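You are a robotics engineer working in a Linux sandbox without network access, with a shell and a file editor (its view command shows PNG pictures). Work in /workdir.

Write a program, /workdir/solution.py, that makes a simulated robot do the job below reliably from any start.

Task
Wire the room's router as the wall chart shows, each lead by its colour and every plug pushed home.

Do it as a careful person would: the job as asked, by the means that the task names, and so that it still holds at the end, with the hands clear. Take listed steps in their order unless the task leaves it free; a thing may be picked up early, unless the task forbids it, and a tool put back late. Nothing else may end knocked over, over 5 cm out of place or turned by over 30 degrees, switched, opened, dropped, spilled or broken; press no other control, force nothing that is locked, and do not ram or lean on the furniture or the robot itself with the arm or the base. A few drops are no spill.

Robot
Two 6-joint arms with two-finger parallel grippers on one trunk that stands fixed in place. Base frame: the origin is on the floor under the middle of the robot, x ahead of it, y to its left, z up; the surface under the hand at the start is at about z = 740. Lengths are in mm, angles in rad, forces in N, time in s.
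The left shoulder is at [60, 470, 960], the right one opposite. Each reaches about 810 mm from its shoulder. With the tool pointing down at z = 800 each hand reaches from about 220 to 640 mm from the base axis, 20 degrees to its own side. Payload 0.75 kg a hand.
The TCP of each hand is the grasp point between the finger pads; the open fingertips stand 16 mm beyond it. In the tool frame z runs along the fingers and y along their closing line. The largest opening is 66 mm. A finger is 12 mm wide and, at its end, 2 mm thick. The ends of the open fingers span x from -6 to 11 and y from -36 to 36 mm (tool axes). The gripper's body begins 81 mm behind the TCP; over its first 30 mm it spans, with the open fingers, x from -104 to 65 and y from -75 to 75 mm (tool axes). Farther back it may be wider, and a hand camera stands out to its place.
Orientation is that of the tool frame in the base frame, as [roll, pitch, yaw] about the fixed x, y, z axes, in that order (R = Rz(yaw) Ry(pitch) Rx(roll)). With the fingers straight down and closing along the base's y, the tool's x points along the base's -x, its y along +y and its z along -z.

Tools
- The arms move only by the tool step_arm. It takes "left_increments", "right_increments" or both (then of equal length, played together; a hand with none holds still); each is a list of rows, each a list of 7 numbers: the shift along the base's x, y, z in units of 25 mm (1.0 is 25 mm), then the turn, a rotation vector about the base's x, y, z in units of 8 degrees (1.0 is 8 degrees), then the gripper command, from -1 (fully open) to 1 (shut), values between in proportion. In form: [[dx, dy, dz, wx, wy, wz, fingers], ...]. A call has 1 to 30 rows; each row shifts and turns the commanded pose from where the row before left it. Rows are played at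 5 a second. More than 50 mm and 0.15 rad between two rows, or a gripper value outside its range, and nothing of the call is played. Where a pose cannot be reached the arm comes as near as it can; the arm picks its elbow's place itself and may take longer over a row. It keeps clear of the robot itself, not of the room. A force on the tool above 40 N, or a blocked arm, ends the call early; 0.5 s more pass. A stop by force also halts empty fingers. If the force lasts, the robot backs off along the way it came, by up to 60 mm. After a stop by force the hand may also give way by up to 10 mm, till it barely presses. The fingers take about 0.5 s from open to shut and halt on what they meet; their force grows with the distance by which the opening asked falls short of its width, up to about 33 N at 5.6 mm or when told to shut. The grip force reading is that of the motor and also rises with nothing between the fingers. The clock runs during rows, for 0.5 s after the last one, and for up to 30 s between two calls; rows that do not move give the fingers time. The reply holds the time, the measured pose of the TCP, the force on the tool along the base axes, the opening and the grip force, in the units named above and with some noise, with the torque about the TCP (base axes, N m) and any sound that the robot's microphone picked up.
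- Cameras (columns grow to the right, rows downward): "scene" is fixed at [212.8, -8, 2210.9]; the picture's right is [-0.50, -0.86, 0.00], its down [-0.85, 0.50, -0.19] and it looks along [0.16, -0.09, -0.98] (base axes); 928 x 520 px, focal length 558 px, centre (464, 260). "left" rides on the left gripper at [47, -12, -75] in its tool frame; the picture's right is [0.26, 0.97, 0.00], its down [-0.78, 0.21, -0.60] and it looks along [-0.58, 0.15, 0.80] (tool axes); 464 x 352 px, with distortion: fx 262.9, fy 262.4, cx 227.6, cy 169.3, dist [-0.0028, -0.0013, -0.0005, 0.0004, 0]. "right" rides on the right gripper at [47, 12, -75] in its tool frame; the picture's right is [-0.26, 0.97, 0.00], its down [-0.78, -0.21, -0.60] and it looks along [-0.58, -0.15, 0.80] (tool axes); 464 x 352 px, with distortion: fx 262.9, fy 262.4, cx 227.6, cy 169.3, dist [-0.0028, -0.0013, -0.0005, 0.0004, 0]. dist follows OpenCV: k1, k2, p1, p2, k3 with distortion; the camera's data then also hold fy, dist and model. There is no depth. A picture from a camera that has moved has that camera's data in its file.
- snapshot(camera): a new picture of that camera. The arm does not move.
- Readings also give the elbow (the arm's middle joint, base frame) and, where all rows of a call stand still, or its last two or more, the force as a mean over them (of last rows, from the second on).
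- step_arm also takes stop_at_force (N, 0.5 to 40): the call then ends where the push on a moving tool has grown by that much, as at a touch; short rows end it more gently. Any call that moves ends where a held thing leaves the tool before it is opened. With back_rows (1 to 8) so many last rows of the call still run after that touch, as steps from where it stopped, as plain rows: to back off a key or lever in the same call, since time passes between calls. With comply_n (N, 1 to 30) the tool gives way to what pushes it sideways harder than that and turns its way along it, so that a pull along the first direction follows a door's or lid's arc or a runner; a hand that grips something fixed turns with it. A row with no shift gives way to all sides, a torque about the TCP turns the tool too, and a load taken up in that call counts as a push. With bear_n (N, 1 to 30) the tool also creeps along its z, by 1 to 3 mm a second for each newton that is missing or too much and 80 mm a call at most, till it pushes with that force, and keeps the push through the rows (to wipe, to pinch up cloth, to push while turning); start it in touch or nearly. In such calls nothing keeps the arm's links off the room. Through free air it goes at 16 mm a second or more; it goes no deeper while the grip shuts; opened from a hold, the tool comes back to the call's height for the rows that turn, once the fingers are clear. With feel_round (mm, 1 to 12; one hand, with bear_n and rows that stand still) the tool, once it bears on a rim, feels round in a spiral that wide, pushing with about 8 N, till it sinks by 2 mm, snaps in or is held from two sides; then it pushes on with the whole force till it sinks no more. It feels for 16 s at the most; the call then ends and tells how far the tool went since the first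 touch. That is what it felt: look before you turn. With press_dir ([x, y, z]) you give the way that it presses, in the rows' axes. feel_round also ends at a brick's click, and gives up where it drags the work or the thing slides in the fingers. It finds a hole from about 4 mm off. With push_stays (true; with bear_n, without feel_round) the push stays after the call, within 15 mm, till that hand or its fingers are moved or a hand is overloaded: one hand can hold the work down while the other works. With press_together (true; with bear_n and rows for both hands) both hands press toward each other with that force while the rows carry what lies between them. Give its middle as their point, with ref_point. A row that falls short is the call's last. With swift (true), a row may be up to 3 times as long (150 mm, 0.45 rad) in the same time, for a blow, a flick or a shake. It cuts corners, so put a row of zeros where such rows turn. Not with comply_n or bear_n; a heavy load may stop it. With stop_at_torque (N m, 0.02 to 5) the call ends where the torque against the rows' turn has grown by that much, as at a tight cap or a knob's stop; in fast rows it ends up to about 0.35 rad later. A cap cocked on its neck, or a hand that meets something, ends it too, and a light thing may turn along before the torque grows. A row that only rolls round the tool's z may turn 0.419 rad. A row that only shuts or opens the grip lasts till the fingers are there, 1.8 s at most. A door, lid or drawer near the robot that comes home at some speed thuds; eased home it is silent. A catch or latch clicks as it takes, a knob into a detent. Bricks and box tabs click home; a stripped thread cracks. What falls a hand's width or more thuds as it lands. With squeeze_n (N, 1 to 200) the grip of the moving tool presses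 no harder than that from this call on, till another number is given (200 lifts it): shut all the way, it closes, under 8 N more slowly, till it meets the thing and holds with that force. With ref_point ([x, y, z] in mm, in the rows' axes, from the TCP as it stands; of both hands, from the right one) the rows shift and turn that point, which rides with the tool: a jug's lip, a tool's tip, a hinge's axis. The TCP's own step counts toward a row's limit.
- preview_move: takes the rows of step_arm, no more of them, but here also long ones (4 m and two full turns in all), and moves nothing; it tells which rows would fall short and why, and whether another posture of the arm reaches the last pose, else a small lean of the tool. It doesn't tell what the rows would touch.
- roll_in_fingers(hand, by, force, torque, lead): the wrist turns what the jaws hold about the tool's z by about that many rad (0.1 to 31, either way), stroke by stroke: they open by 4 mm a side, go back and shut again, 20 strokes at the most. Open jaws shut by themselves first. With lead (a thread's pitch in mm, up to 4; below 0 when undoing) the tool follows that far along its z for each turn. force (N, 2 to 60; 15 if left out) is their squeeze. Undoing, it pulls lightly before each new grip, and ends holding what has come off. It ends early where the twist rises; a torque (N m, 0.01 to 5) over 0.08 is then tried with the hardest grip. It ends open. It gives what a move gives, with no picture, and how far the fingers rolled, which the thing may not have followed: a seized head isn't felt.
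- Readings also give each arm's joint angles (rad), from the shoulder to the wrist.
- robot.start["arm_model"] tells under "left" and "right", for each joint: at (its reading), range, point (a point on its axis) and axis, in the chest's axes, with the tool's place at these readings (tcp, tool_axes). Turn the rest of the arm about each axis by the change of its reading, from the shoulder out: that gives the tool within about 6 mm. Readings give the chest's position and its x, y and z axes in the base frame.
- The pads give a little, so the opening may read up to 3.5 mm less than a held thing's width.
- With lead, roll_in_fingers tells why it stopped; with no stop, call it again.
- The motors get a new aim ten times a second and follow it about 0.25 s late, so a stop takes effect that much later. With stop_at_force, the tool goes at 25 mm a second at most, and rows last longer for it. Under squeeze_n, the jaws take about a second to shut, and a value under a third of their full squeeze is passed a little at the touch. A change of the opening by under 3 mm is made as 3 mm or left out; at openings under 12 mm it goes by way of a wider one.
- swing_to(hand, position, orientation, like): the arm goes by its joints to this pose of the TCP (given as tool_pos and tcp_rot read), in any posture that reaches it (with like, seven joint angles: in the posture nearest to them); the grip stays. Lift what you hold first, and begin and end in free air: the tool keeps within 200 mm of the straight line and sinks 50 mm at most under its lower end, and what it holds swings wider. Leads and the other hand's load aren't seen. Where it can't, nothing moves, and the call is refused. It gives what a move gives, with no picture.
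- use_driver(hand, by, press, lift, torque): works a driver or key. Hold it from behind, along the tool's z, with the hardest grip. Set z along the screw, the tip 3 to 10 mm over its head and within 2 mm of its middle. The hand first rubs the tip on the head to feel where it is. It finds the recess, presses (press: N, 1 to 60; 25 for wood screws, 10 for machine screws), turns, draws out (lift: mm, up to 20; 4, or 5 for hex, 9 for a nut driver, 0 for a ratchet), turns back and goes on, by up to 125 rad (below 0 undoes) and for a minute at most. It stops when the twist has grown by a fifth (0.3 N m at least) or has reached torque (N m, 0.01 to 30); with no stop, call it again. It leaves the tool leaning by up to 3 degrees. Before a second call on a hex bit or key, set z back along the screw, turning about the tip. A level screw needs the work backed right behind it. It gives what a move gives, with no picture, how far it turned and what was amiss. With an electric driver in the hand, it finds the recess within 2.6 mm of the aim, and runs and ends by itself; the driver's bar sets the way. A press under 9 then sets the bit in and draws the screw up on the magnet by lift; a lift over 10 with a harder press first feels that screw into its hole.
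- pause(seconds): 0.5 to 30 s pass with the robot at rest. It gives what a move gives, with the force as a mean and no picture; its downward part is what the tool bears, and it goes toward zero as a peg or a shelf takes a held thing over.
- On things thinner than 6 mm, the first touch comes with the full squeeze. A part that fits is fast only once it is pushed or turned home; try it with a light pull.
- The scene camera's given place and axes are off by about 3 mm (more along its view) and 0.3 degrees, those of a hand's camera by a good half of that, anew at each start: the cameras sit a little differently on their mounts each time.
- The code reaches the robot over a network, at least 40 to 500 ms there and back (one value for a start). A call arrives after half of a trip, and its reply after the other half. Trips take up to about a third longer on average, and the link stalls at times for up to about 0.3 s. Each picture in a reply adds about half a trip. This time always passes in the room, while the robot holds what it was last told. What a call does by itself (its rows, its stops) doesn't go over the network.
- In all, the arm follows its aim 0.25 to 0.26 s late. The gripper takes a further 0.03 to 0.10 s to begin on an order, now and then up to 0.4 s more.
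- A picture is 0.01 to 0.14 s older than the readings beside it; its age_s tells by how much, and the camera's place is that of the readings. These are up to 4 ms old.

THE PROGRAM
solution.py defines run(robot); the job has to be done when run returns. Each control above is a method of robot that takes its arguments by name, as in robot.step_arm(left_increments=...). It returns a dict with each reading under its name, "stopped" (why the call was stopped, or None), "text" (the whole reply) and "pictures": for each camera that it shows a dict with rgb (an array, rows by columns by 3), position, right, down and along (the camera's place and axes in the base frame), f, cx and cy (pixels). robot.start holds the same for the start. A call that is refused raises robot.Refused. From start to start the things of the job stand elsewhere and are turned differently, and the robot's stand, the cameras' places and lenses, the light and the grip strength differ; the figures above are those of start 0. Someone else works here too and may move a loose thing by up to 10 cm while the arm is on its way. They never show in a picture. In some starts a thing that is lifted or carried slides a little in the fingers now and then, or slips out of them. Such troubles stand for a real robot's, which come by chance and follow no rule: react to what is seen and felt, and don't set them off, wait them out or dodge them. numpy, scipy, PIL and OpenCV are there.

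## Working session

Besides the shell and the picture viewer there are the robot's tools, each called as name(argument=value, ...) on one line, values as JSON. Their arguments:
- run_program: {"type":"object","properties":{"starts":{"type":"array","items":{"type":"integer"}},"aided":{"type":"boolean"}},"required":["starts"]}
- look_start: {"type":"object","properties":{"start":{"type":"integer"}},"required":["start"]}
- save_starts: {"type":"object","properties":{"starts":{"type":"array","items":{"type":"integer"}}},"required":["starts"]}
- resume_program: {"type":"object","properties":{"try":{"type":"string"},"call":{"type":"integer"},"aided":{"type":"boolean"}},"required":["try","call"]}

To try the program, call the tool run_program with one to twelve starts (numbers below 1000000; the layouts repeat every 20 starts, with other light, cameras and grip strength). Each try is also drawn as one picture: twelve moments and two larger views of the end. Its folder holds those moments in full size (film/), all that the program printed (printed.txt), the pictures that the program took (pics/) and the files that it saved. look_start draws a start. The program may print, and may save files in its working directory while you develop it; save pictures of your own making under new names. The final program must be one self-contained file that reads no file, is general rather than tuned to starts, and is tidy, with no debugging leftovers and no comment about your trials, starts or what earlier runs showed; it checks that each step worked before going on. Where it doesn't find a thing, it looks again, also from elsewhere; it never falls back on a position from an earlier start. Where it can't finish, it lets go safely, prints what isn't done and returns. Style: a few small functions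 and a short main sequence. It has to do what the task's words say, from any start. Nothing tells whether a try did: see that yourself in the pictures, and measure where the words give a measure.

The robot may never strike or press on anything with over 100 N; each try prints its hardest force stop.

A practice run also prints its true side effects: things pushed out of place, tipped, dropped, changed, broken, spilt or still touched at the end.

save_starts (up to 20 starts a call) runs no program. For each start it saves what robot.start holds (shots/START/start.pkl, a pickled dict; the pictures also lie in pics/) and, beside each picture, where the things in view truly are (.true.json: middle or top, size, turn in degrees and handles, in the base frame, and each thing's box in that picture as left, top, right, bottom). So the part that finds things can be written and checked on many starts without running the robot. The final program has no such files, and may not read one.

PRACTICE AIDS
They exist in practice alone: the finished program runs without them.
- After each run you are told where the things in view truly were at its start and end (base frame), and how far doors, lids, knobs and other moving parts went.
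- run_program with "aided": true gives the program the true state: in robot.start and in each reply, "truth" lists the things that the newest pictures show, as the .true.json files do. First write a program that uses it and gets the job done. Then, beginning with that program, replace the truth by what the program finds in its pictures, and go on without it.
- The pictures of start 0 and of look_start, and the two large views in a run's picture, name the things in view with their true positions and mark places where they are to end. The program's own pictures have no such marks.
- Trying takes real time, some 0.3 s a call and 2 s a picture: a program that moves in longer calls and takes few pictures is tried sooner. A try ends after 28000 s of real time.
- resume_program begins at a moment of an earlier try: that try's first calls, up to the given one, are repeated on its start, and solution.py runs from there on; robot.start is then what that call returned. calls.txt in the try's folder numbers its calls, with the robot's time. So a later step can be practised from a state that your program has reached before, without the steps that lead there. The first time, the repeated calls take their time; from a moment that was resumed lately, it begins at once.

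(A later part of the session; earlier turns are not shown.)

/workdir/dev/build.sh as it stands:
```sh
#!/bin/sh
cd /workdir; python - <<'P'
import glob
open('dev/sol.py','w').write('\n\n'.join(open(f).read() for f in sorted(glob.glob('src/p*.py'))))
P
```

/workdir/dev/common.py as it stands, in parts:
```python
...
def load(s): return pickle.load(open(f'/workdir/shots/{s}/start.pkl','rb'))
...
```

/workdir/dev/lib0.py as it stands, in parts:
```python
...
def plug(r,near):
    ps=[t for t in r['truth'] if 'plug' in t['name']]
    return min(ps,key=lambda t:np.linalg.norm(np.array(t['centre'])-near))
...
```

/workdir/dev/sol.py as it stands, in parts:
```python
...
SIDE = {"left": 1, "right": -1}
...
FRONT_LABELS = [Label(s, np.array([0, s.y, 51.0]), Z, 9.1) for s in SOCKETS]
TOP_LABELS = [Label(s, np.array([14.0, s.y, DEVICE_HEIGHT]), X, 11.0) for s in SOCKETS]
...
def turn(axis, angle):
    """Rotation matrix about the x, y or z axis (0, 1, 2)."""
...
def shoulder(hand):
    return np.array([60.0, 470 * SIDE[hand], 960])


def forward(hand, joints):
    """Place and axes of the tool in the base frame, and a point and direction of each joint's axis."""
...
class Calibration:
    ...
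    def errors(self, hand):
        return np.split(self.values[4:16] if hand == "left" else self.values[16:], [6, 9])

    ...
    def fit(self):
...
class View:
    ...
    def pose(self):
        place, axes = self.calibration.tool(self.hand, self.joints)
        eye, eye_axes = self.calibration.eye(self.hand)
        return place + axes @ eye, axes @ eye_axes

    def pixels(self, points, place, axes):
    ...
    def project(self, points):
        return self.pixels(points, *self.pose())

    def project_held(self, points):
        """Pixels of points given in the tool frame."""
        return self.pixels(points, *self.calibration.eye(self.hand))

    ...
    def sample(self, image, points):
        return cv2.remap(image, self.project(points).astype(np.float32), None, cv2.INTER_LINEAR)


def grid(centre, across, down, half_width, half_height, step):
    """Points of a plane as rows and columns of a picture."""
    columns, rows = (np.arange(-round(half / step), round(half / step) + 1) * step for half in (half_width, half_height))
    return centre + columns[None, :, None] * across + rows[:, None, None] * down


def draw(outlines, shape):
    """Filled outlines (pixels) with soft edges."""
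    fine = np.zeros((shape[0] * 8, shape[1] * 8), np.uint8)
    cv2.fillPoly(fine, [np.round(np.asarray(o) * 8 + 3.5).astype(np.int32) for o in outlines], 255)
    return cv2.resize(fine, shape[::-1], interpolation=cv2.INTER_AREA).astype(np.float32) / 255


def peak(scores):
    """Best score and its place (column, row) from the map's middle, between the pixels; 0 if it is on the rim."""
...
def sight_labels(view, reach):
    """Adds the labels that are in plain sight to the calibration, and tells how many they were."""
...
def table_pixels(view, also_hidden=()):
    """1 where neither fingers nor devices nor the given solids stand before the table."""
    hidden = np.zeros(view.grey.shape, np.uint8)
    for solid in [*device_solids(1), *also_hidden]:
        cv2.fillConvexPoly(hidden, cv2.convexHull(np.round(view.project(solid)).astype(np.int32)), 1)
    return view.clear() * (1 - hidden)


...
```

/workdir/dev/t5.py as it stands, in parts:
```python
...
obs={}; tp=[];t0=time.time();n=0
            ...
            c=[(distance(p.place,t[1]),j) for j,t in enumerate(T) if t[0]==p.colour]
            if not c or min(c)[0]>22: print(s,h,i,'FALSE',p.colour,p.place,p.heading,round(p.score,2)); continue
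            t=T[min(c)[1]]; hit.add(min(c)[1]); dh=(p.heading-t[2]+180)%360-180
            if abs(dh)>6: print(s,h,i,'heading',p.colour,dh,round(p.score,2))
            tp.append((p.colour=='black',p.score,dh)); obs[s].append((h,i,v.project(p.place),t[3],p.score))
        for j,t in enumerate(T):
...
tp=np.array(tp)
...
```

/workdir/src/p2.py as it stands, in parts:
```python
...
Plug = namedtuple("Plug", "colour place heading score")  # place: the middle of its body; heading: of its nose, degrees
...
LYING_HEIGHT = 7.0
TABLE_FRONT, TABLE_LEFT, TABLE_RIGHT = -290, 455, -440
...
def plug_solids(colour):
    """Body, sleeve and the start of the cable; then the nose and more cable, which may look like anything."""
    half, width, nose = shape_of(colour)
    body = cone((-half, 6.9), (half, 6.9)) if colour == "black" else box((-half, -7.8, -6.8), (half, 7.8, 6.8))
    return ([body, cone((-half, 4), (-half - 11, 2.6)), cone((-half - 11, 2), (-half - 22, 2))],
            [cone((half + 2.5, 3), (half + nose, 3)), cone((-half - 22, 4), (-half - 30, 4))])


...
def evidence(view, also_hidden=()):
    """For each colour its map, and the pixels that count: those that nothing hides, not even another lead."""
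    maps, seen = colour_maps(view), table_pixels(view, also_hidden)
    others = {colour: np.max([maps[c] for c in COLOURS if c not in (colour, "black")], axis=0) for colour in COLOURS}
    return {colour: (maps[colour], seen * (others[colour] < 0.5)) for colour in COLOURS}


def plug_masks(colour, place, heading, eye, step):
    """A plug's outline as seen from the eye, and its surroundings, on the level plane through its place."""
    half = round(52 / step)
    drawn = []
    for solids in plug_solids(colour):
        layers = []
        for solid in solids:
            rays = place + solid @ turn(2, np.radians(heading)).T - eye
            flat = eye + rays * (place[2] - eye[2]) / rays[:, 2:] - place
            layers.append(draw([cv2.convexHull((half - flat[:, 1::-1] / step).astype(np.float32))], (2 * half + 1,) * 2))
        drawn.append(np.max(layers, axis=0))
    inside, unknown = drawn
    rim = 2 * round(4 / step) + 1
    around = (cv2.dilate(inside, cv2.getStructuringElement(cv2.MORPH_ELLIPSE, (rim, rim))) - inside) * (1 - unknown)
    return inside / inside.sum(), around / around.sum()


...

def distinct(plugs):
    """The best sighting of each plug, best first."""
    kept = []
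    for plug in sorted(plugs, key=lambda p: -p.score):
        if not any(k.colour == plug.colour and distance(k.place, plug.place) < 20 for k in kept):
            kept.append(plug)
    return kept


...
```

View /workdir/view/m.png

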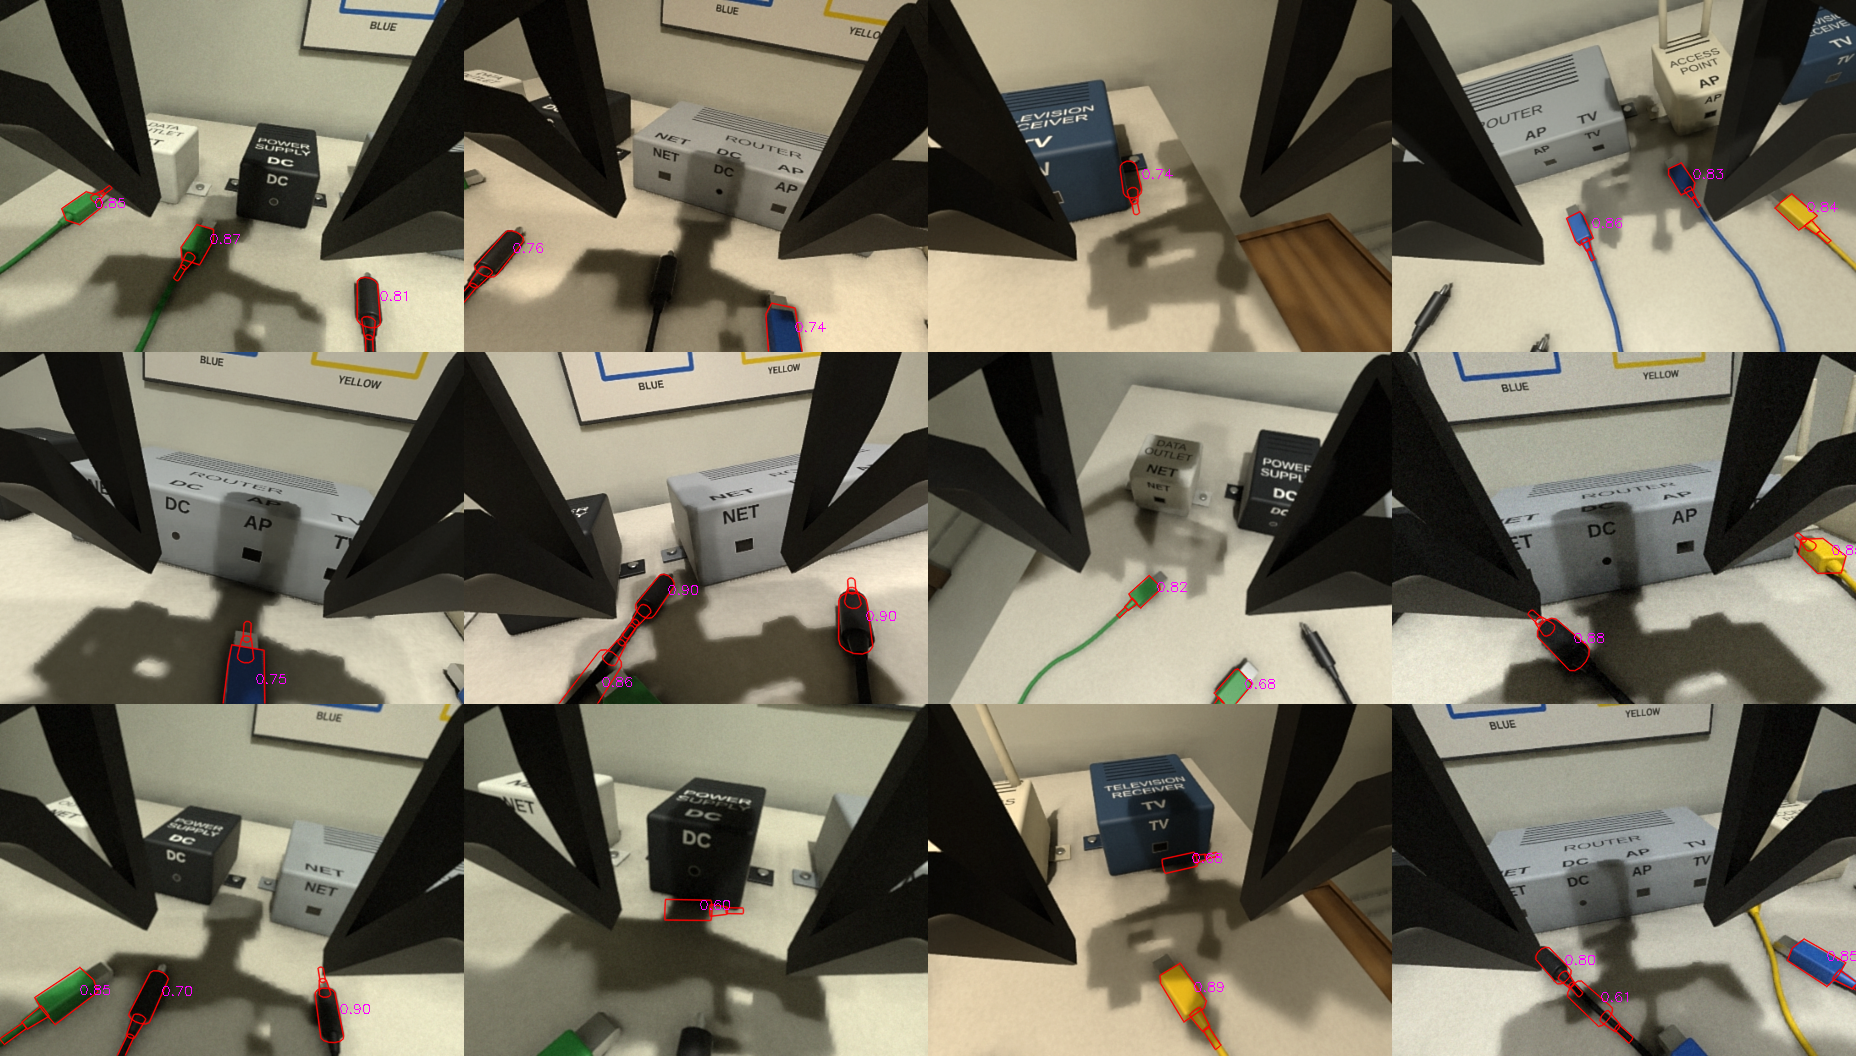

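```bash
cd /workdir && python - <<'E'
s=open('src/p2.py').read()
a=s.index('def plug_masks'); b=s.index('def distinct')
s=s[:a]+'''def slopes(image):
    smooth = cv2.GaussianBlur(image, (0, 0), 0.8)
    return np.dstack([cv2.Sobel(smooth, cv2.CV_32F, 1, 0, scale=0.125), cv2.Sobel(smooth, cv2.CV_32F, 0, 1, scale=0.125)])


def plug_edges(colour, place, heading, eye, step):
    """The edges of a plug as seen from the eye, on the level plane through its place."""
    half = round(52 / step)
    drawn = []
    for solids in plug_solids(colour):
        layers = []
        for solid in solids:
            rays = place + solid @ turn(2, np.radians(heading)).T - eye
            flat = eye + rays * (place[2] - eye[2]) / rays[:, 2:] - place
            layers.append(draw([cv2.convexHull((half - flat[:, 1::-1] / step).astype(np.float32))], (2 * half + 1,) * 2))
        drawn.append(np.max(layers, axis=0))
    edges = slopes(drawn[0]) * (1 - drawn[1] * (1 - drawn[0]))[..., None]
    return edges / np.linalg.norm(edges, axis=2).sum()


def fit_plug(view, colour, maps, place, headings, step, reach):
    """The plug that fits best within reach of a place, at one of the headings; its score is the share of edges seen."""
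    eye = view.pose()[0]
    tint, seen = (view.sample(m, grid(place, -Y, -X, 52 + reach, 52 + reach, step)) for m in maps)
    edges = slopes(tint)
    edges *= seen[..., None] / np.hypot(np.linalg.norm(edges, axis=2, keepdims=True), 0.06)
    plugs = []
    for heading in headings:
        score, shift = peak(cv2.matchTemplate(edges, plug_edges(colour, place, heading, eye, step), cv2.TM_CCORR))
        plugs.append(Plug(colour, place - step * np.r_[shift[::-1], 0], (heading + 180) % 360 - 180, score))
    return max(plugs, key=lambda plug: plug.score)


def find_plugs(view, colours, also_hidden=()):
    """The plugs of these colours that lie on the table in plain sight."""
    spots = grid(np.array([-125, (TABLE_LEFT + TABLE_RIGHT) / 2, LYING_HEIGHT]), -Y, -X,
                 (TABLE_LEFT - TABLE_RIGHT) / 2, 165, 2)
    maps, plugs = evidence(view, also_hidden), []
    for colour in colours:
        tint, seen = (view.sample(m, spots) for m in maps[colour])
        bulk = cv2.blur(cv2.morphologyEx(tint * seen, cv2.MORPH_TOPHAT, np.ones((15, 15))) * seen, (6, 6))
        for _ in range(10):
            row, column = np.unravel_index(bulk.argmax(), bulk.shape)
            if bulk[row, column] < 0.45:
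                break
            cv2.circle(bulk, (int(column), int(row)), 9, 0, -1)
            rough = fit_plug(view, colour, maps[colour], spots[row, column], np.arange(-180, 180, 12), 1.6, 18)
            if rough.score > 0.4:
                headings = rough.heading + np.add.outer([0, 180], np.arange(-8, 9, 2)).ravel()
                plugs.append(fit_plug(view, colour, maps[colour], rough.place, headings, 0.8, 6))
    return distinct([plug for plug in plugs if plug.score > 0.5])


'''+s[b:]
open('src/p2.py','w').write(s)
E
dev/build.sh; python dev/t5.py
```

```text
0 left 2 FALSE black [-119.93   31.51    7.  ] 2 0.54
0 right 1 FALSE black [-133.96   20.46    7.  ] -8 0.52
0 right 2 FALSE black [-109.32  139.45    7.  ] -16 0.51
4 left 1 FALSE black [-130.99   41.14    7.  ] -172 0.53
4 left 2 FALSE black [-71.98  46.8    7.  ] 20 0.65
4 left 2 FALSE black [-119.56   31.41    7.  ] -166 0.61
4 left 2 FALSE black [-171.33  141.09    7.  ] 0 0.5
4 left 4 FALSE black [-94.61  87.27   7.  ] 114 0.51
4 left 6 heading black -178.0 0.56
4 right 2 FALSE black [-161.85   22.15    7.  ] -156 0.55
4 right 7 FALSE black [  36.14 -264.49    7.  ] -6 0.5
4 right 8 FALSE black [  21.57 -416.42    7.  ] -180 0.5
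12 left 4 FALSE black [-145.7   128.58    7.  ] 148 0.51
12 right 0 FALSE black [  30.46 -415.45    7.  ] -180 0.51
12 right 6 FALSE black [  25.83 -284.59    7.  ] 172 0.57
12 right 7 FALSE black [ -48.2  -352.08    7.  ] -82 0.51
16 left 1 FALSE black [-130.28  245.48    7.  ] 156 0.5
16 left 2 FALSE black [-88.54 213.41   7.  ] 140 0.55
16 left 2 FALSE black [-128.22   99.03    7.  ] 142 0.52
16 left 4 FALSE black [-81.83 210.96   7.  ] 136 0.58
16 left 5 FALSE black [-73.47 194.9    7.  ] -52 0.64
16 right 1 FALSE black [-109.57   72.53    7.  ] -38 0.52
16 right 4 heading black -178.0 0.62
16 right 5 FALSE black [-89.77  67.28   7.  ] 150 0.74
16 right 5 FALSE black [-49.68 182.86   7.  ] 142 0.5
9 left 1 FALSE black [-140.33  145.73    7.  ] -146 0.52
9 left 4 FALSE black [-73.94  49.47   7.  ] 44 0.56
9 left 5 FALSE black [-66.25  48.18   7.  ] -146 0.62
9 left 7 FALSE black [-57.48 292.14   7.  ] 90 0.5
9 right 1 FALSE black [-114.61    0.89    7.  ] -136 0.52
9 right 2 heading black 170.0 0.57
9 right 2 FALSE black [-119.11    2.66    7.  ] -138 0.53
9 right 4 FALSE black [-68.65  42.58   7.  ] 34 0.6
9 right 4 FALSE black [-88.9   33.66   7.  ] 42 0.59
9 right 4 FALSE black [-81.98 -33.19   7.  ] 90 0.51
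9 right 5 FALSE black [-63.9   46.86   7.  ] -140 0.66
9 right 6 FALSE black [  27.08 -161.98    7.  ] -180 0.57
9 right 7 FALSE black [  13.82 -276.9     7.  ] -178 0.52
7 left 7 FALSE black [-54.34 299.32   7.  ] 92 0.5
7 right 4 heading black 171.0 0.61
7 right 6 FALSE black [   6.65 -152.44    7.  ] 166 0.56
107 [0.5  0.51 0.66 0.83 0.91] -0.07476635514018691 1.5328242492389461
51 [0.5  0.55 0.68 0.82 0.92] -0.43137254901960786 48.862453969484896
1.1829005590191595
```

```bash
cd /workdir && python - <<'E'
s=open('dev/t5.py').read()
s=s.replace("tp.append((p.colour=='black',p.score,dh));","full=v.sample(table_pixels(v),(p.place+grid(np.array([-10,0,0]),Y,X,11,28,2)@turn(2,np.radians(t[2])).T)).min()>.99\n            if full: tp.append((p.colour=='black',p.score,dh))\n            if full and p.score<.76: print(s,h,i,'low',p.colour,round(p.score,2),np.linalg.norm(v.pose()[0]-t[1]).round())\n           ")
s=s.replace("print(s,h,i,'FALSE'","p.score>.6 and print(s,h,i,'FALSE'")
open('dev/t5.py','w').write(s)
E
python dev/t5.py
cat > dev/t7.py <<'E'
import sys; sys.path.insert(0,'dev')
from t1 import *
out=pickle.load(open('dev/cal.pkl','rb')); obs=pickle.load(open('dev/obs.pkl','rb'))
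for s,(cal,V) in out.items():
    for h in SIDE:
        for v in V[h]:
            if sum(w.hand==h for w,_,_ in cal.sightings)<5: sight_labels(v,16); cal.fit()
        for v in V[h]: sight_labels(v,6)
        cal.fit()
LB=FRONT_LABELS+TOP_LABELS; C=np.array([l.centre for l in LB])
cals=[c for c,_ in out.values()]
idx=[[np.linalg.norm(p[:,None]-C,axis=2).argmin(1) for v,p,q in c.sightings] for c in cals]
def geo(g): return C+np.r_[[[g[0],0,g[1]]]*8,[[g[2],0,g[3]]]*8]
def plugres(s,g):
    c,V=out[s]; r=[]
    for h,i,px,t,sc in obs[s]:
        if sc<.76: continue
        a=np.radians(t['yaw']+90); P=np.array(t['centre'])+g[4+('black' in t['name'])]*np.array([np.cos(a),np.sin(a),0]); P[2]=747
        r.append(V[h][i].project(turn(2,-c.values[3])@(P-c.values[:3]))-px)
    return np.array(r)
def res(x):
    G=geo(x[:6]); r=[x[:6]/5]
    for i,(s,(c,V)) in enumerate(out.items()):
        sc=x[6+28*i:34+28*i]; c.values=c.EXPECTED+sc*c.SPREAD
        a=np.concatenate([(v.project(G[k])-q).ravel()/.4 for (v,p,q),k in zip(c.sightings,idx[i])]+[(v.project_held(p)-q).ravel()/.3 for v,p,q in c.fingertips]+[plugres(s,x).ravel()/.7])
        r+=[a/(1+a*a/4)**.25,sc,[(c.values[2]-740)/.1]]
    return np.concatenate(r)
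x0=np.concatenate([np.zeros(6)]+[(c.values-c.EXPECTED)/c.SPREAD for c in cals])
x=least_squares(res,x0,method='lm',xtol=1e-5,ftol=1e-6).x; res(x)
G=geo(x[:6]); print(G[0],G[8],x[4:6])
for (s,(c,V)),ix in zip(out.items(),idx):
    r=np.concatenate([v.project(G[k])-q for (v,p,q),k in zip(c.sightings,ix)]); pr=plugres(s,x)
    print(s,c.values[:3],np.degrees(c.values[3]).round(2),np.sqrt((r**2).mean(0)),np.sqrt((pr**2).mean(0)),len(pr))
    for h in SIDE: print('    ',np.degrees(c.errors(h)[0]),c.errors(h)[1],np.degrees(c.errors(h)[2]))
pickle.dump(out,open('dev/cal2.pkl','wb'))
E
python dev/t7.py
```

```text
0 right 4 low black 0.72 208.0
4 left 2 FALSE black [-71.98  46.8    7.  ] 20 0.65
4 left 2 FALSE black [-119.56   31.41    7.  ] -166 0.61
4 left 4 low black 0.71 199.0
4 left 6 heading black -178.0 0.56
4 right 4 low blue 0.72 217.0
12 right 5 low blue 0.74 169.0
16 left 5 FALSE black [-73.47 194.9    7.  ] -52 0.64
16 right 4 heading black -178.0 0.62
16 right 5 FALSE black [-89.77  67.28   7.  ] 150 0.74
9 left 5 low black 0.7 162.0
9 left 5 FALSE black [-66.25  48.18   7.  ] -146 0.62
9 right 2 heading black 170.0 0.57
9 right 2 low black 0.57 306.0
9 right 5 FALSE black [-63.9   46.86   7.  ] -140 0.66
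7 right 2 low black 0.72 308.0
7 right 4 heading black 171.0 0.61
47 [0.72 0.81 0.85 0.88 0.91] -0.1702127659574468 1.1907292408198489
22 [0.57 0.7  0.8  0.9  0.92] 7.409090909090909 35.524203133419654
1.1987189518080816
[  0.55 345.    51.63] [ 14.66 345.    62.39] [-0.28  1.21]
0 [ 525.74 -164.72  740.07] 0.03 [0.93 0.4 ] [0.83 1.18] 17
     [ 0.19  0.25 -0.44  0.67  1.25  1.6 ] [ 0.57 -0.76  1.13] [-0.34  0.23 -0.21]
     [-0.63  0.5  -0.89  0.59  2.59 -3.94] [ 1.72  0.65 -1.35] [ 0.01 -0.45 -0.01]
4 [525.23  35.79 739.98] -0.09 [0.55 0.27] [0.52 0.83] 14
     [ 0.15 -0.37  0.42 -1.28 -1.03 -2.72] [ 3.44 -1.89 -4.14] [-0.22 -0.23 -0.15]
     [ 1.05 -0.54  0.95 -1.85 -1.63  1.76] [-0.85  0.85  2.5 ] [ 0.23 -0.26  0.14]
12 [525.48  34.47 740.  ] -0.25 [0.48 0.36] [1.31 0.76] 17
     [ 0.34 -0.27  0.17 -2.01 -0.6   0.63] [-0.16  0.02 -0.04] [-0.19 -0.14 -0.14]
     [-0.78 -0.08  0.13  1.34  0.79 -1.04] [-1.12  0.96 -0.23] [ 0.29 -0.02  0.21]
16 [ 525.65 -164.81  740.03] 0.14 [0.26 0.23] [0.97 0.54] 17
     [ 0.81 -0.3   0.36 -2.15  0.07  0.57] [-2.91  1.06  1.02] [-0.32 -0.15 -0.28]
     [ 0.7   0.15 -0.07 -1.46 -0.32  2.49] [-2.75  0.75  1.58] [-0.   -0.14  0.19]
9 [525.49 -64.84 739.98] 0.19 [0.69 0.28] [0.97 0.5 ] 19
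     [-0.83 -0.7   1.2   0.75 -2.26 -2.37] [ 1.66 -2.14 -2.25] [-0.49 -0.21 -0.17]
     [ 0.09 -0.13  0.11  0.2  -0.19 -2.77] [-1.92  0.58  0.45] [ 0.41 -0.1   0.15]
7 [525.51 -64.38 739.95] -0.02 [1.18 0.46] [1.12 0.77] 14
     [ 0.72 -0.17  0.17 -1.88  0.32  0.57] [-4.6   1.    0.94] [-0.21 -0.19 -0.25]
     [ 2.02 -0.63  1.34 -3.5  -3.41  2.64] [-0.46 -0.63  1.54] [0.04 0.39 0.2 ]
```

```bash
cd /workdir && cat > dev/t8.py <<'E'
import sys; sys.path.insert(0,'dev')
from t1 import *
out=pickle.load(open('dev/cal2.pkl','rb')); obs=pickle.load(open('dev/obs.pkl','rb'))
LB=FRONT_LABELS+TOP_LABELS; C=np.array([l.centre for l in LB])
G=C+np.r_[[[0,0,.63]]*8,[[.2,0,2.39]]*8]
Y0={0:-165,4:35,12:35,16:-165,9:-65,7:-65}
data={}
for s,(c,V) in out.items():
    for h in SIDE:
        D=[]
        for i,v in enumerate(V[h]):
            P=[];Q=[];W=[]
            for w,p,q in c.sightings:
                if w is v: k=np.linalg.norm(p[:,None]-C,axis=2).argmin(1); P+=list(G[k]+[525.5,Y0[s],740]); Q+=list(q); W+=[.35]*len(q)
            for hh,ii,px,t,sc in obs[s]:
                if hh==h and ii==i and sc>.78:
                    a=np.radians(t['yaw']+90); p=np.array(t['centre'])+(-.3,1.2)['black' in t['name']]*np.array([np.cos(a),np.sin(a),0]); p[2]=747; P.append(p);Q.append(px);W.append(.8)
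            if P: D.append((v,np.array(P),np.array(Q),np.array(W)[:,None]))
        data[s,h]=(c,D,[f for f in c.fingertips if f[0].hand==h][0])
def model(name,h,q,x,e):
    q=q+x[:6]; pre=np.zeros(3); 
    if name=='gain': q=q+e*.02*(q-np.array([-.5*SIDE[h],-.2,1.2,0,.5,0]))
    if name=='sag':
        p,R,H=forward(h,q); com=[(H[1][0]+H[2][0])/2,(H[2][0]+H[3][0])/2,p-100*R[:,2]]; m=[.8,.8,1.]
        tau=np.array([sum(np.cross(cm-H[j][0],[0,0,-9.8*mm])@H[j][1] for n,(cm,mm) in enumerate(zip(com,m)) if n>=min(j-1,2)) for j in range(6)])/1000
        q=q+e*tau*.01
    p,R,H=forward(h,q)
    if name=='base': D=Rotation.from_rotvec(e[3:]*.01).as_matrix(); p=shoulder(h)+D@(p-shoulder(h))+e[:3]*4; R=D@R
    if name=='shift': p=p+e[:3]*4
    if name=='tool': p=p+R@e[:3]*4; R=R@Rotation.from_rotvec(e[3:]*.02).as_matrix()
    if name=='len': p=p+e[0]*3*(H[2][0]-H[1][0])/300+e[1]*3*(H[3][0]-H[2][0])/300+e[2]*3*R[:,2]
    return p,R
for name in sys.argv[1:]:
    tot=0;n=0;E=[]
    for (s,h),(c,D,f) in data.items():
        def res(z):
            x=z[:12]*c.HAND_SPREAD; e=z[12:]; ep=c.mount[h][0]+x[6:9]; eR=Rotation.from_rotvec(x[9:]).as_matrix()@c.mount[h][1]
            r=[((f[0].pixels(f[1],ep,eR)-f[2])/.3).ravel()]
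            for v,P,Q,W in D:
                p,R=model(name,h,v.joints,x,e); r.append(((v.pixels(P,p+R@ep,R@eR)-Q)/W).ravel())
            a=np.concatenate(r); return np.r_[a/(1+a*a/9)**.25,z]
        o=least_squares(res,np.zeros(18),method='lm'); tot+=2*o.cost; n+=len(o.fun)-18; E.append(np.r_[o.x[12:],2*o.cost/(len(o.fun)-18)])
    print(name,round(tot),n); print(np.array(E).T)
E
python dev/t8.py none gain sag base shift tool len
```

```text
none 1541 826
[[0.   0.   0.   0.   0.   0.   0.   0.   0.   0.   0.   0.  ]
 [0.   0.   0.   0.   0.   0.   0.   0.   0.   0.   0.   0.  ]
 [0.   0.   0.   0.   0.   0.   0.   0.   0.   0.   0.   0.  ]
 [0.   0.   0.   0.   0.   0.   0.   0.   0.   0.   0.   0.  ]
 [0.   0.   0.   0.   0.   0.   0.   0.   0.   0.   0.   0.  ]
 [0.   0.   0.   0.   0.   0.   0.   0.   0.   0.   0.   0.  ]
 [0.78 2.93 1.68 1.12 2.53 1.03 0.89 1.14 2.39 1.22 1.3  4.48]]
gain 732 826
[[-0.12 -0.46  0.14 -0.17  0.06 -0.11 -0.07  0.05  0.26  0.02  0.01  0.43]
 [-0.13 -0.4   0.28  0.47  0.17 -0.04  0.04  0.06  0.39  0.13  0.14  0.57]
 [-0.13 -0.45  0.25  0.31  0.31 -0.13  0.01  0.09  0.24  0.25  0.07  0.24]
 [-0.17 -0.24 -0.5  -0.33 -0.65 -0.42 -0.43 -0.39 -0.5  -0.37 -0.54 -0.39]
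 [-0.03 -0.58 -0.12  0.15  0.2  -0.11 -0.19 -0.03 -0.05  0.14 -0.11  0.25]
 [-0.44 -0.1  -0.52 -0.66 -1.01 -0.3  -0.33 -0.32 -0.38 -0.47 -0.14 -1.08]
 [ 0.57  0.65  0.89  0.5   1.37  0.41  0.5   0.8   1.29  0.58  0.62  2.18]]
sag 1194 826
[[ 0.    0.    0.    0.    0.    0.    0.    0.    0.    0.    0.    0.  ]
 [-0.03 -0.03  0.07  0.04 -0.02  0.   -0.    0.01  0.12  0.01  0.04  0.07]
 [ 0.31  0.25 -0.4  -0.19 -0.2   0.14  0.03 -0.15 -0.37 -0.24 -0.1  -0.3 ]
 [ 0.18  1.24  0.84  0.21  0.75  0.83  0.71  0.52  0.59  0.37  1.   -0.62]
 [ 0.61  0.42  0.57  0.16  0.65  0.12  0.86 -0.04  0.22  0.71  1.1  -0.91]
 [ 0.    0.    0.    0.    0.    0.    0.    0.    0.    0.    0.    0.  ]
 [ 0.51  2.    1.33  1.04  2.15  0.45  0.47  0.97  2.12  0.86  0.62  4.02]]
base 616 826
[[ 0.78  2.21 -1.39 -1.   -1.06  0.83  0.17 -0.55 -2.31 -0.36 -0.18 -2.48]
 [ 0.36 -0.97  0.2   0.86  0.56  0.14  0.6   0.09 -0.05 -0.27  0.28 -0.21]
 [-0.34 -0.19 -0.06  0.74 -0.03  0.15 -0.41  0.37  0.01  0.07 -0.62  0.98]
 [ 0.27  0.67 -0.31 -0.35 -0.6   0.01 -0.05  0.2   0.07  0.32 -0.2  -0.  ]
 [ 0.05 -0.32  0.18  0.41  0.65 -0.46  0.24  0.46 -0.12  0.79 -0.19  0.68]
 [-0.14  0.06  0.27  0.32  0.43 -0.39  0.44  0.36 -0.26  0.01  0.43  1.  ]
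 [ 0.56  0.93  0.55  0.6   0.82  0.57  0.79  0.71  0.8   0.44  1.17  1.04]]
shift 657 826
[[ 0.9   2.27 -1.51 -1.14 -1.42  1.01  0.08 -0.73 -2.25 -0.72 -0.15 -2.79]
 [ 0.5  -0.6   0.02  0.66  0.22  0.12  0.58  0.2  -0.01  0.02  0.16 -0.11]
 [-0.19 -0.74 -0.6   0.66 -1.37  0.62 -0.67 -0.4   0.21 -1.06 -0.62  0.35]
 [ 0.    0.    0.    0.    0.    0.    0.    0.    0.    0.    0.    0.  ]
 [ 0.    0.    0.    0.    0.    0.    0.    0.    0.    0.    0.    0.  ]
 [ 0.    0.    0.    0.    0.    0.    0.    0.    0.    0.    0.    0.  ]
 [ 0.57  1.02  0.58  0.63  0.98  0.59  0.81  0.74  0.8   0.52  1.18  1.09]]
tool 705 826
[[-0.67 -1.34  1.2   0.72  1.5  -0.24  0.14  0.75  1.32  0.74  0.66  1.93]
 [-0.07  0.41 -0.07  0.35 -0.26  0.2  -0.18  0.26  0.24  0.45 -0.33 -0.46]
 [-0.42 -1.58 -0.16 -0.12 -0.28 -0.72 -0.39 -0.34 -0.08 -0.1  -0.62 -0.37]
 [-0.5  -0.39 -0.06  0.12  0.1   0.02 -0.27 -0.07 -0.27  0.26  0.05 -0.38]
 [ 0.15 -0.39  0.1  -0.11  0.31  0.02 -0.03  0.03  0.09  0.08  0.14  0.82]
 [ 0.17 -0.42 -0.31  0.21  0.07 -0.12  0.07  0.25 -0.25 -0.31  0.06  0.28]
 [ 0.42  1.52  0.8   0.51  0.98  0.57  0.52  0.54  1.26  0.46  0.55  1.79]]
len 1165 826
[[ 0.24 -1.39  0.12  0.64 -0.17 -0.18 -0.09 -0.14  0.53  0.18 -0.27  1.92]
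 [ 0.14 -0.33  0.6   0.49  0.76 -0.14  0.41  0.37  0.54  0.75  0.45  0.45]
 [-0.5  -0.74 -0.85 -0.52 -0.85 -0.71 -0.88 -0.56 -1.   -0.56 -1.06 -0.69]
 [ 0.    0.    0.    0.    0.    0.    0.    0.    0.    0.    0.    0.  ]
 [ 0.    0.    0.    0.    0.    0.    0.    0.    0.    0.    0.    0.  ]
 [ 0.    0.    0.    0.    0.    0.    0.    0.    0.    0.    0.    0.  ]
 [ 0.65  1.76  1.41  0.74  2.19  0.64  0.51  0.96  1.93  0.75  0.8   3.86]]
```

```bash
cd /workdir
sed -n '/^def run/,$p' runs/009_start0/solution.py; cut -c1-200 runs/009_start0/printed.txt | grep -v mv | head -60; python - <<'E'
import pickle
L=pickle.load(open('/workdir/runs/009_start0/log.pkl','rb'))
print(L[-3]['text']); print([k for k in L[-3]])
E
```

```text
def run(robot):
    b=B(robot); snap=b.snap
    h='right'; P=np.array([480,-183,764.])
    A=Arm(b,h,[-.74,.24,-.96,.48,2.7,-4.59]); A.g=1; A.lag=BAND*[-1,1,-1,0,0,0]
    T=tool(0,25,0); o=np.array([7.2,0,-14]); snap(h)
    G=np.array([525-26.5,-193.3,768])-o
    g=G
    A.move(g-[24,0,0],T,n=1); A.move(g-[12,0,0],T,n=1,step=4);
    for x in (8,5,2): 
        A.shift(ik(h,g-[x,0,0],T)-A.off-A.q,step=2)
    print('TRY',np.round(A.true()[0]-G,2)); snap(h)
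    A.shift(ik(h,g+[1,0,0],T)-A.off-A.q,step=2)
    x=A.true()[0][0]; F=0
    for k in range(22):
        J=chain(h,A.q)[2]; J[:3]/=1000
        w=np.r_[1,0,0,np.cross((o+[26,0,0])/1000,[1,0,0])]
        C=J.T@w/K; Jx=np.linalg.solve(J,np.r_[.001,0,0,0,0,0])
        dx=A.true()[0][0]-x; x+=dx
        if k==0: print('mm/N',J@C*1000)
        c=(J@C)[0]*1000
        dc=C*2.5+dx*(Jx-C/c)
        r=A.shift(dc); print(k,np.round(A.true()[0]-G,1),r['right_ft_force'],r['right_ft_torque'],plug(r,P)['centre'],plug(r,P)['tilt'],plug(r,P)['yaw'],extra(r),r['stopped'])
        if r['right_ft_force'][0]<-33: break
    snap(h)
    for k in range(16):
        r=A.shift(-C*4); print('pull',np.round(A.true()[0]-G,1),r['right_ft_force'],plug(r,P)['centre'],extra(r),r['stopped'])
        if r['right_ft_force'][0]>14: break
    A.shift(C*10)
    A.grip(0); r=b.r;print(plug(r,P)); snap(h)
    A.move(G+[-30,0,10],T,n=1);A.grip(-1); r=snap(h); print(plug(r,P))
    b.done()
TRY [-3.07 -0.08 -0.85]
mm/N [ 1.5701399  -1.23538365  0.59088935  0.59286747 -1.98747167 -2.50561885]
0 [ 1.8  0.1 -0.3] [-7.6, -3.4, 4.4] [-0.21, -0.03, -0.09] [500.0, -192.0, 768.0] 90 -90.0 [] None
1 [ 3.4 -0.2  0.1] [-9.2, -4.0, 0.2] [0.12, 0.0, 0.04] [502.0, -193.0, 768.0] 91 -90.0 [] None
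2 [ 4.4 -0.5 -0.4] [-9.1, -3.0, 2.3] [-0.12, 0.21, -0.11] [503.0, -193.0, 768.0] 91 -90.0 [] None
3 [ 6.2 -0.9 -0. ] [-9.5, -1.8, 0.5] [-0.16, 0.13, 0.02] [505.0, -193.0, 768.0] 91 -90.0 [] None
4 [ 7.6 -1.2 -0.3] [-14.0, -3.4, 2.3] [0.06, 0.0, 0.06] [506.0, -193.0, 768.0] 91 -90.0 [] None
5 [ 8.3 -1.  -0.3] [-17.1, -4.6, 3.5] [0.13, 0.05, -0.01] [507.0, -193.0, 768.0] 91 -90.0 [] None
6 [ 9.2 -0.9 -0.3] [-19.7, -5.1, 4.5] [0.04, 0.01, 0.01] [507.0, -193.0, 768.0] 91 -90.0 [] None
7 [12.9 -1.5  0. ] [-14.3, -2.5, 0.6] [-0.15, 0.23, 0.0] [511.0, -193.0, 768.0] 91 -90.0 ['heard: snap'] None
8 [13.5 -1.5 -0.2] [-21.9, -5.9, 4.8] [-0.01, 0.03, 0.0] [512.0, -193.0, 768.0] 91 -90.0 [] None
9 [13.4 -1.6 -0.2] [-23.7, -5.2, 4.0] [0.11, 0.16, 0.01] [512.0, -193.0, 768.0] 91 -90.0 [] None
10 [13.7 -1.6 -0.2] [-29.3, -6.6, 5.7] [0.04, 0.28, -0.06] [512.0, -193.0, 768.0] 90 -90.0 [] None
11 [13.7 -1.6 -0.3] [-29.4, -6.7, 6.0] [-0.01, 0.15, -0.03] [512.0, -193.0, 768.0] 90 -90.0 [] None
12 [13.8 -1.7 -0.3] [-33.0, -6.7, 6.3] [-0.08, 0.2, 0.02] [512.0, -193.0, 768.0] 90 -90.0 [] None
13 [13.9 -1.8  0. ] [-33.3, -5.7, 5.8] [0.02, 0.42, -0.1] [512.0, -193.0, 768.0] 90 -90.0 [] None
pull [14.  -1.5 -0.1] [-31.3, -6.2, 6.8] [512.0, -193.0, 768.0] [] None
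pull [14.  -1.4 -0.2] [-26.2, -6.2, 7.7] [512.0, -193.0, 768.0] [] None
pull [14.  -1.2 -0.3] [-22.3, -3.9, 7.9] [512.0, -193.0, 768.0] [] None
pull [13.9 -0.9 -0.4] [-17.6, -2.8, 8.6] [512.0, -193.0, 768.0] [] None
pull [13.8 -0.7 -0.5] [-16.2, -5.1, 7.7] [512.0, -193.0, 768.0] [] None
pull [13.7 -0.4 -0.5] [-9.5, -2.5, 7.4] [512.0, -193.0, 768.0] [] None
pull [13.7 -0.2 -0.6] [-6.7, -2.4, 9.2] [512.0, -193.0, 767.0] [] None
pull [13.5 -0.1 -0.8] [-2.1, -2.5, 8.4] [512.0, -193.0, 767.0] [] None
pull [13.3  0.2 -0.8] [3.2, -3.4, 8.1] [511.0, -193.0, 768.0] [] None
pull [13.1  0.4 -0.8] [7.7, -1.9, 7.5] [511.0, -193.0, 767.0] [] None
pull [12.9  0.6 -0.8] [9.4, -1.9, 4.5] [511.0, -193.0, 767.0] [] None
pull [12.5  0.9 -1. ] [9.7, -2.3, 6.3] [511.0, -193.0, 767.0] [] None
pull [11.9  1.4 -1.1] [12.6, -2.2, 8.3] [510.0, -192.0, 767.0] [] None
pull [10.6  1.8 -1.7] [13.6, -3.3, 8.0] [509.0, -192.0, 767.0] [] None
pull [-16.2  19.5 -12.4] [0.9, 0.1, -0.1] [481.0, -174.0, 757.0] ['heard: pop'] None
pull [-39.8  43.5 -16.1] [1.4, 0.5, 2.0] [458.0, -150.0, 753.0] [] None
{'name': 'blue plug', 'centre': [469.0, -164.0, 747.0], 'size': [16.0, 14.0, 53.0], 'yaw': -80.0, 'tilt': 90, 'foot_top_z': [740.0, 754.0]}
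{'name': 'blue plug', 'centre': [469.0, -173.0, 747.0], 'size': [16.0, 14.0, 53.0], 'yaw': -82.0, 'tilt': 90, 'foot_top_z': [740.0, 754.0]}
time: 63.2
left_tool_pos: [377.7, 250.7, 955.9]
left_tcp_rot: [-3.135, 0.169, 3.141]
left_ft_force: [0.4, -0.5, -0.1]
left_ft_torque: [0.04, -0.02, 0.04]
left_width: 66.0
left_gripper_force: 0.0
left_joint angles: [0.654, 0.058, 0.0, 1.864, -0.11, 1.084, 0.698]
left_elbow: [120.9, 423.0, 1256.0]
right_tool_pos: [456.7, -186.7, 788.8]
right_tcp_rot: [3.072, 0.442, 3.075]
right_ft_force: [4.1, 3.9, -4.2]
right_ft_torque: [-0.12, 0.04, -0.07]
right_width: 33.0
right_gripper_force: 0.0
right_joint angles: [0.724, 0.548, 0.0, 1.827, -0.593, 0.469, 1.269]
right_elbow: [215.0, -333.0, 1185.1]
right joints allow a turn about the tool's z of: [1.745, -4.363]
chest position: [0.0, -0.2, 960.0]
chest axes: [[1.0, 0.0, 0.0], [0.0, 1.0, 0.0], [0.0, 0.0, 1.0]]
['stopped', 'text', 'time', 'left_tool_pos', 'left_tcp_rot', 'left_ft_force', 'left_ft_torque', 'left_width', 'left_gripper_force', 'left_joint angles', 'left_elbow', 'right_tool_pos', 'right_tcp_rot', 'right_ft_force', 'right_ft_torque', 'right_width', 'right_gripper_force', 'right_joint angles', 'right_elbow', "right joints allow a turn about the tool's z of", 'chest position', 'chest axes', 'truth', 'pictures']
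```

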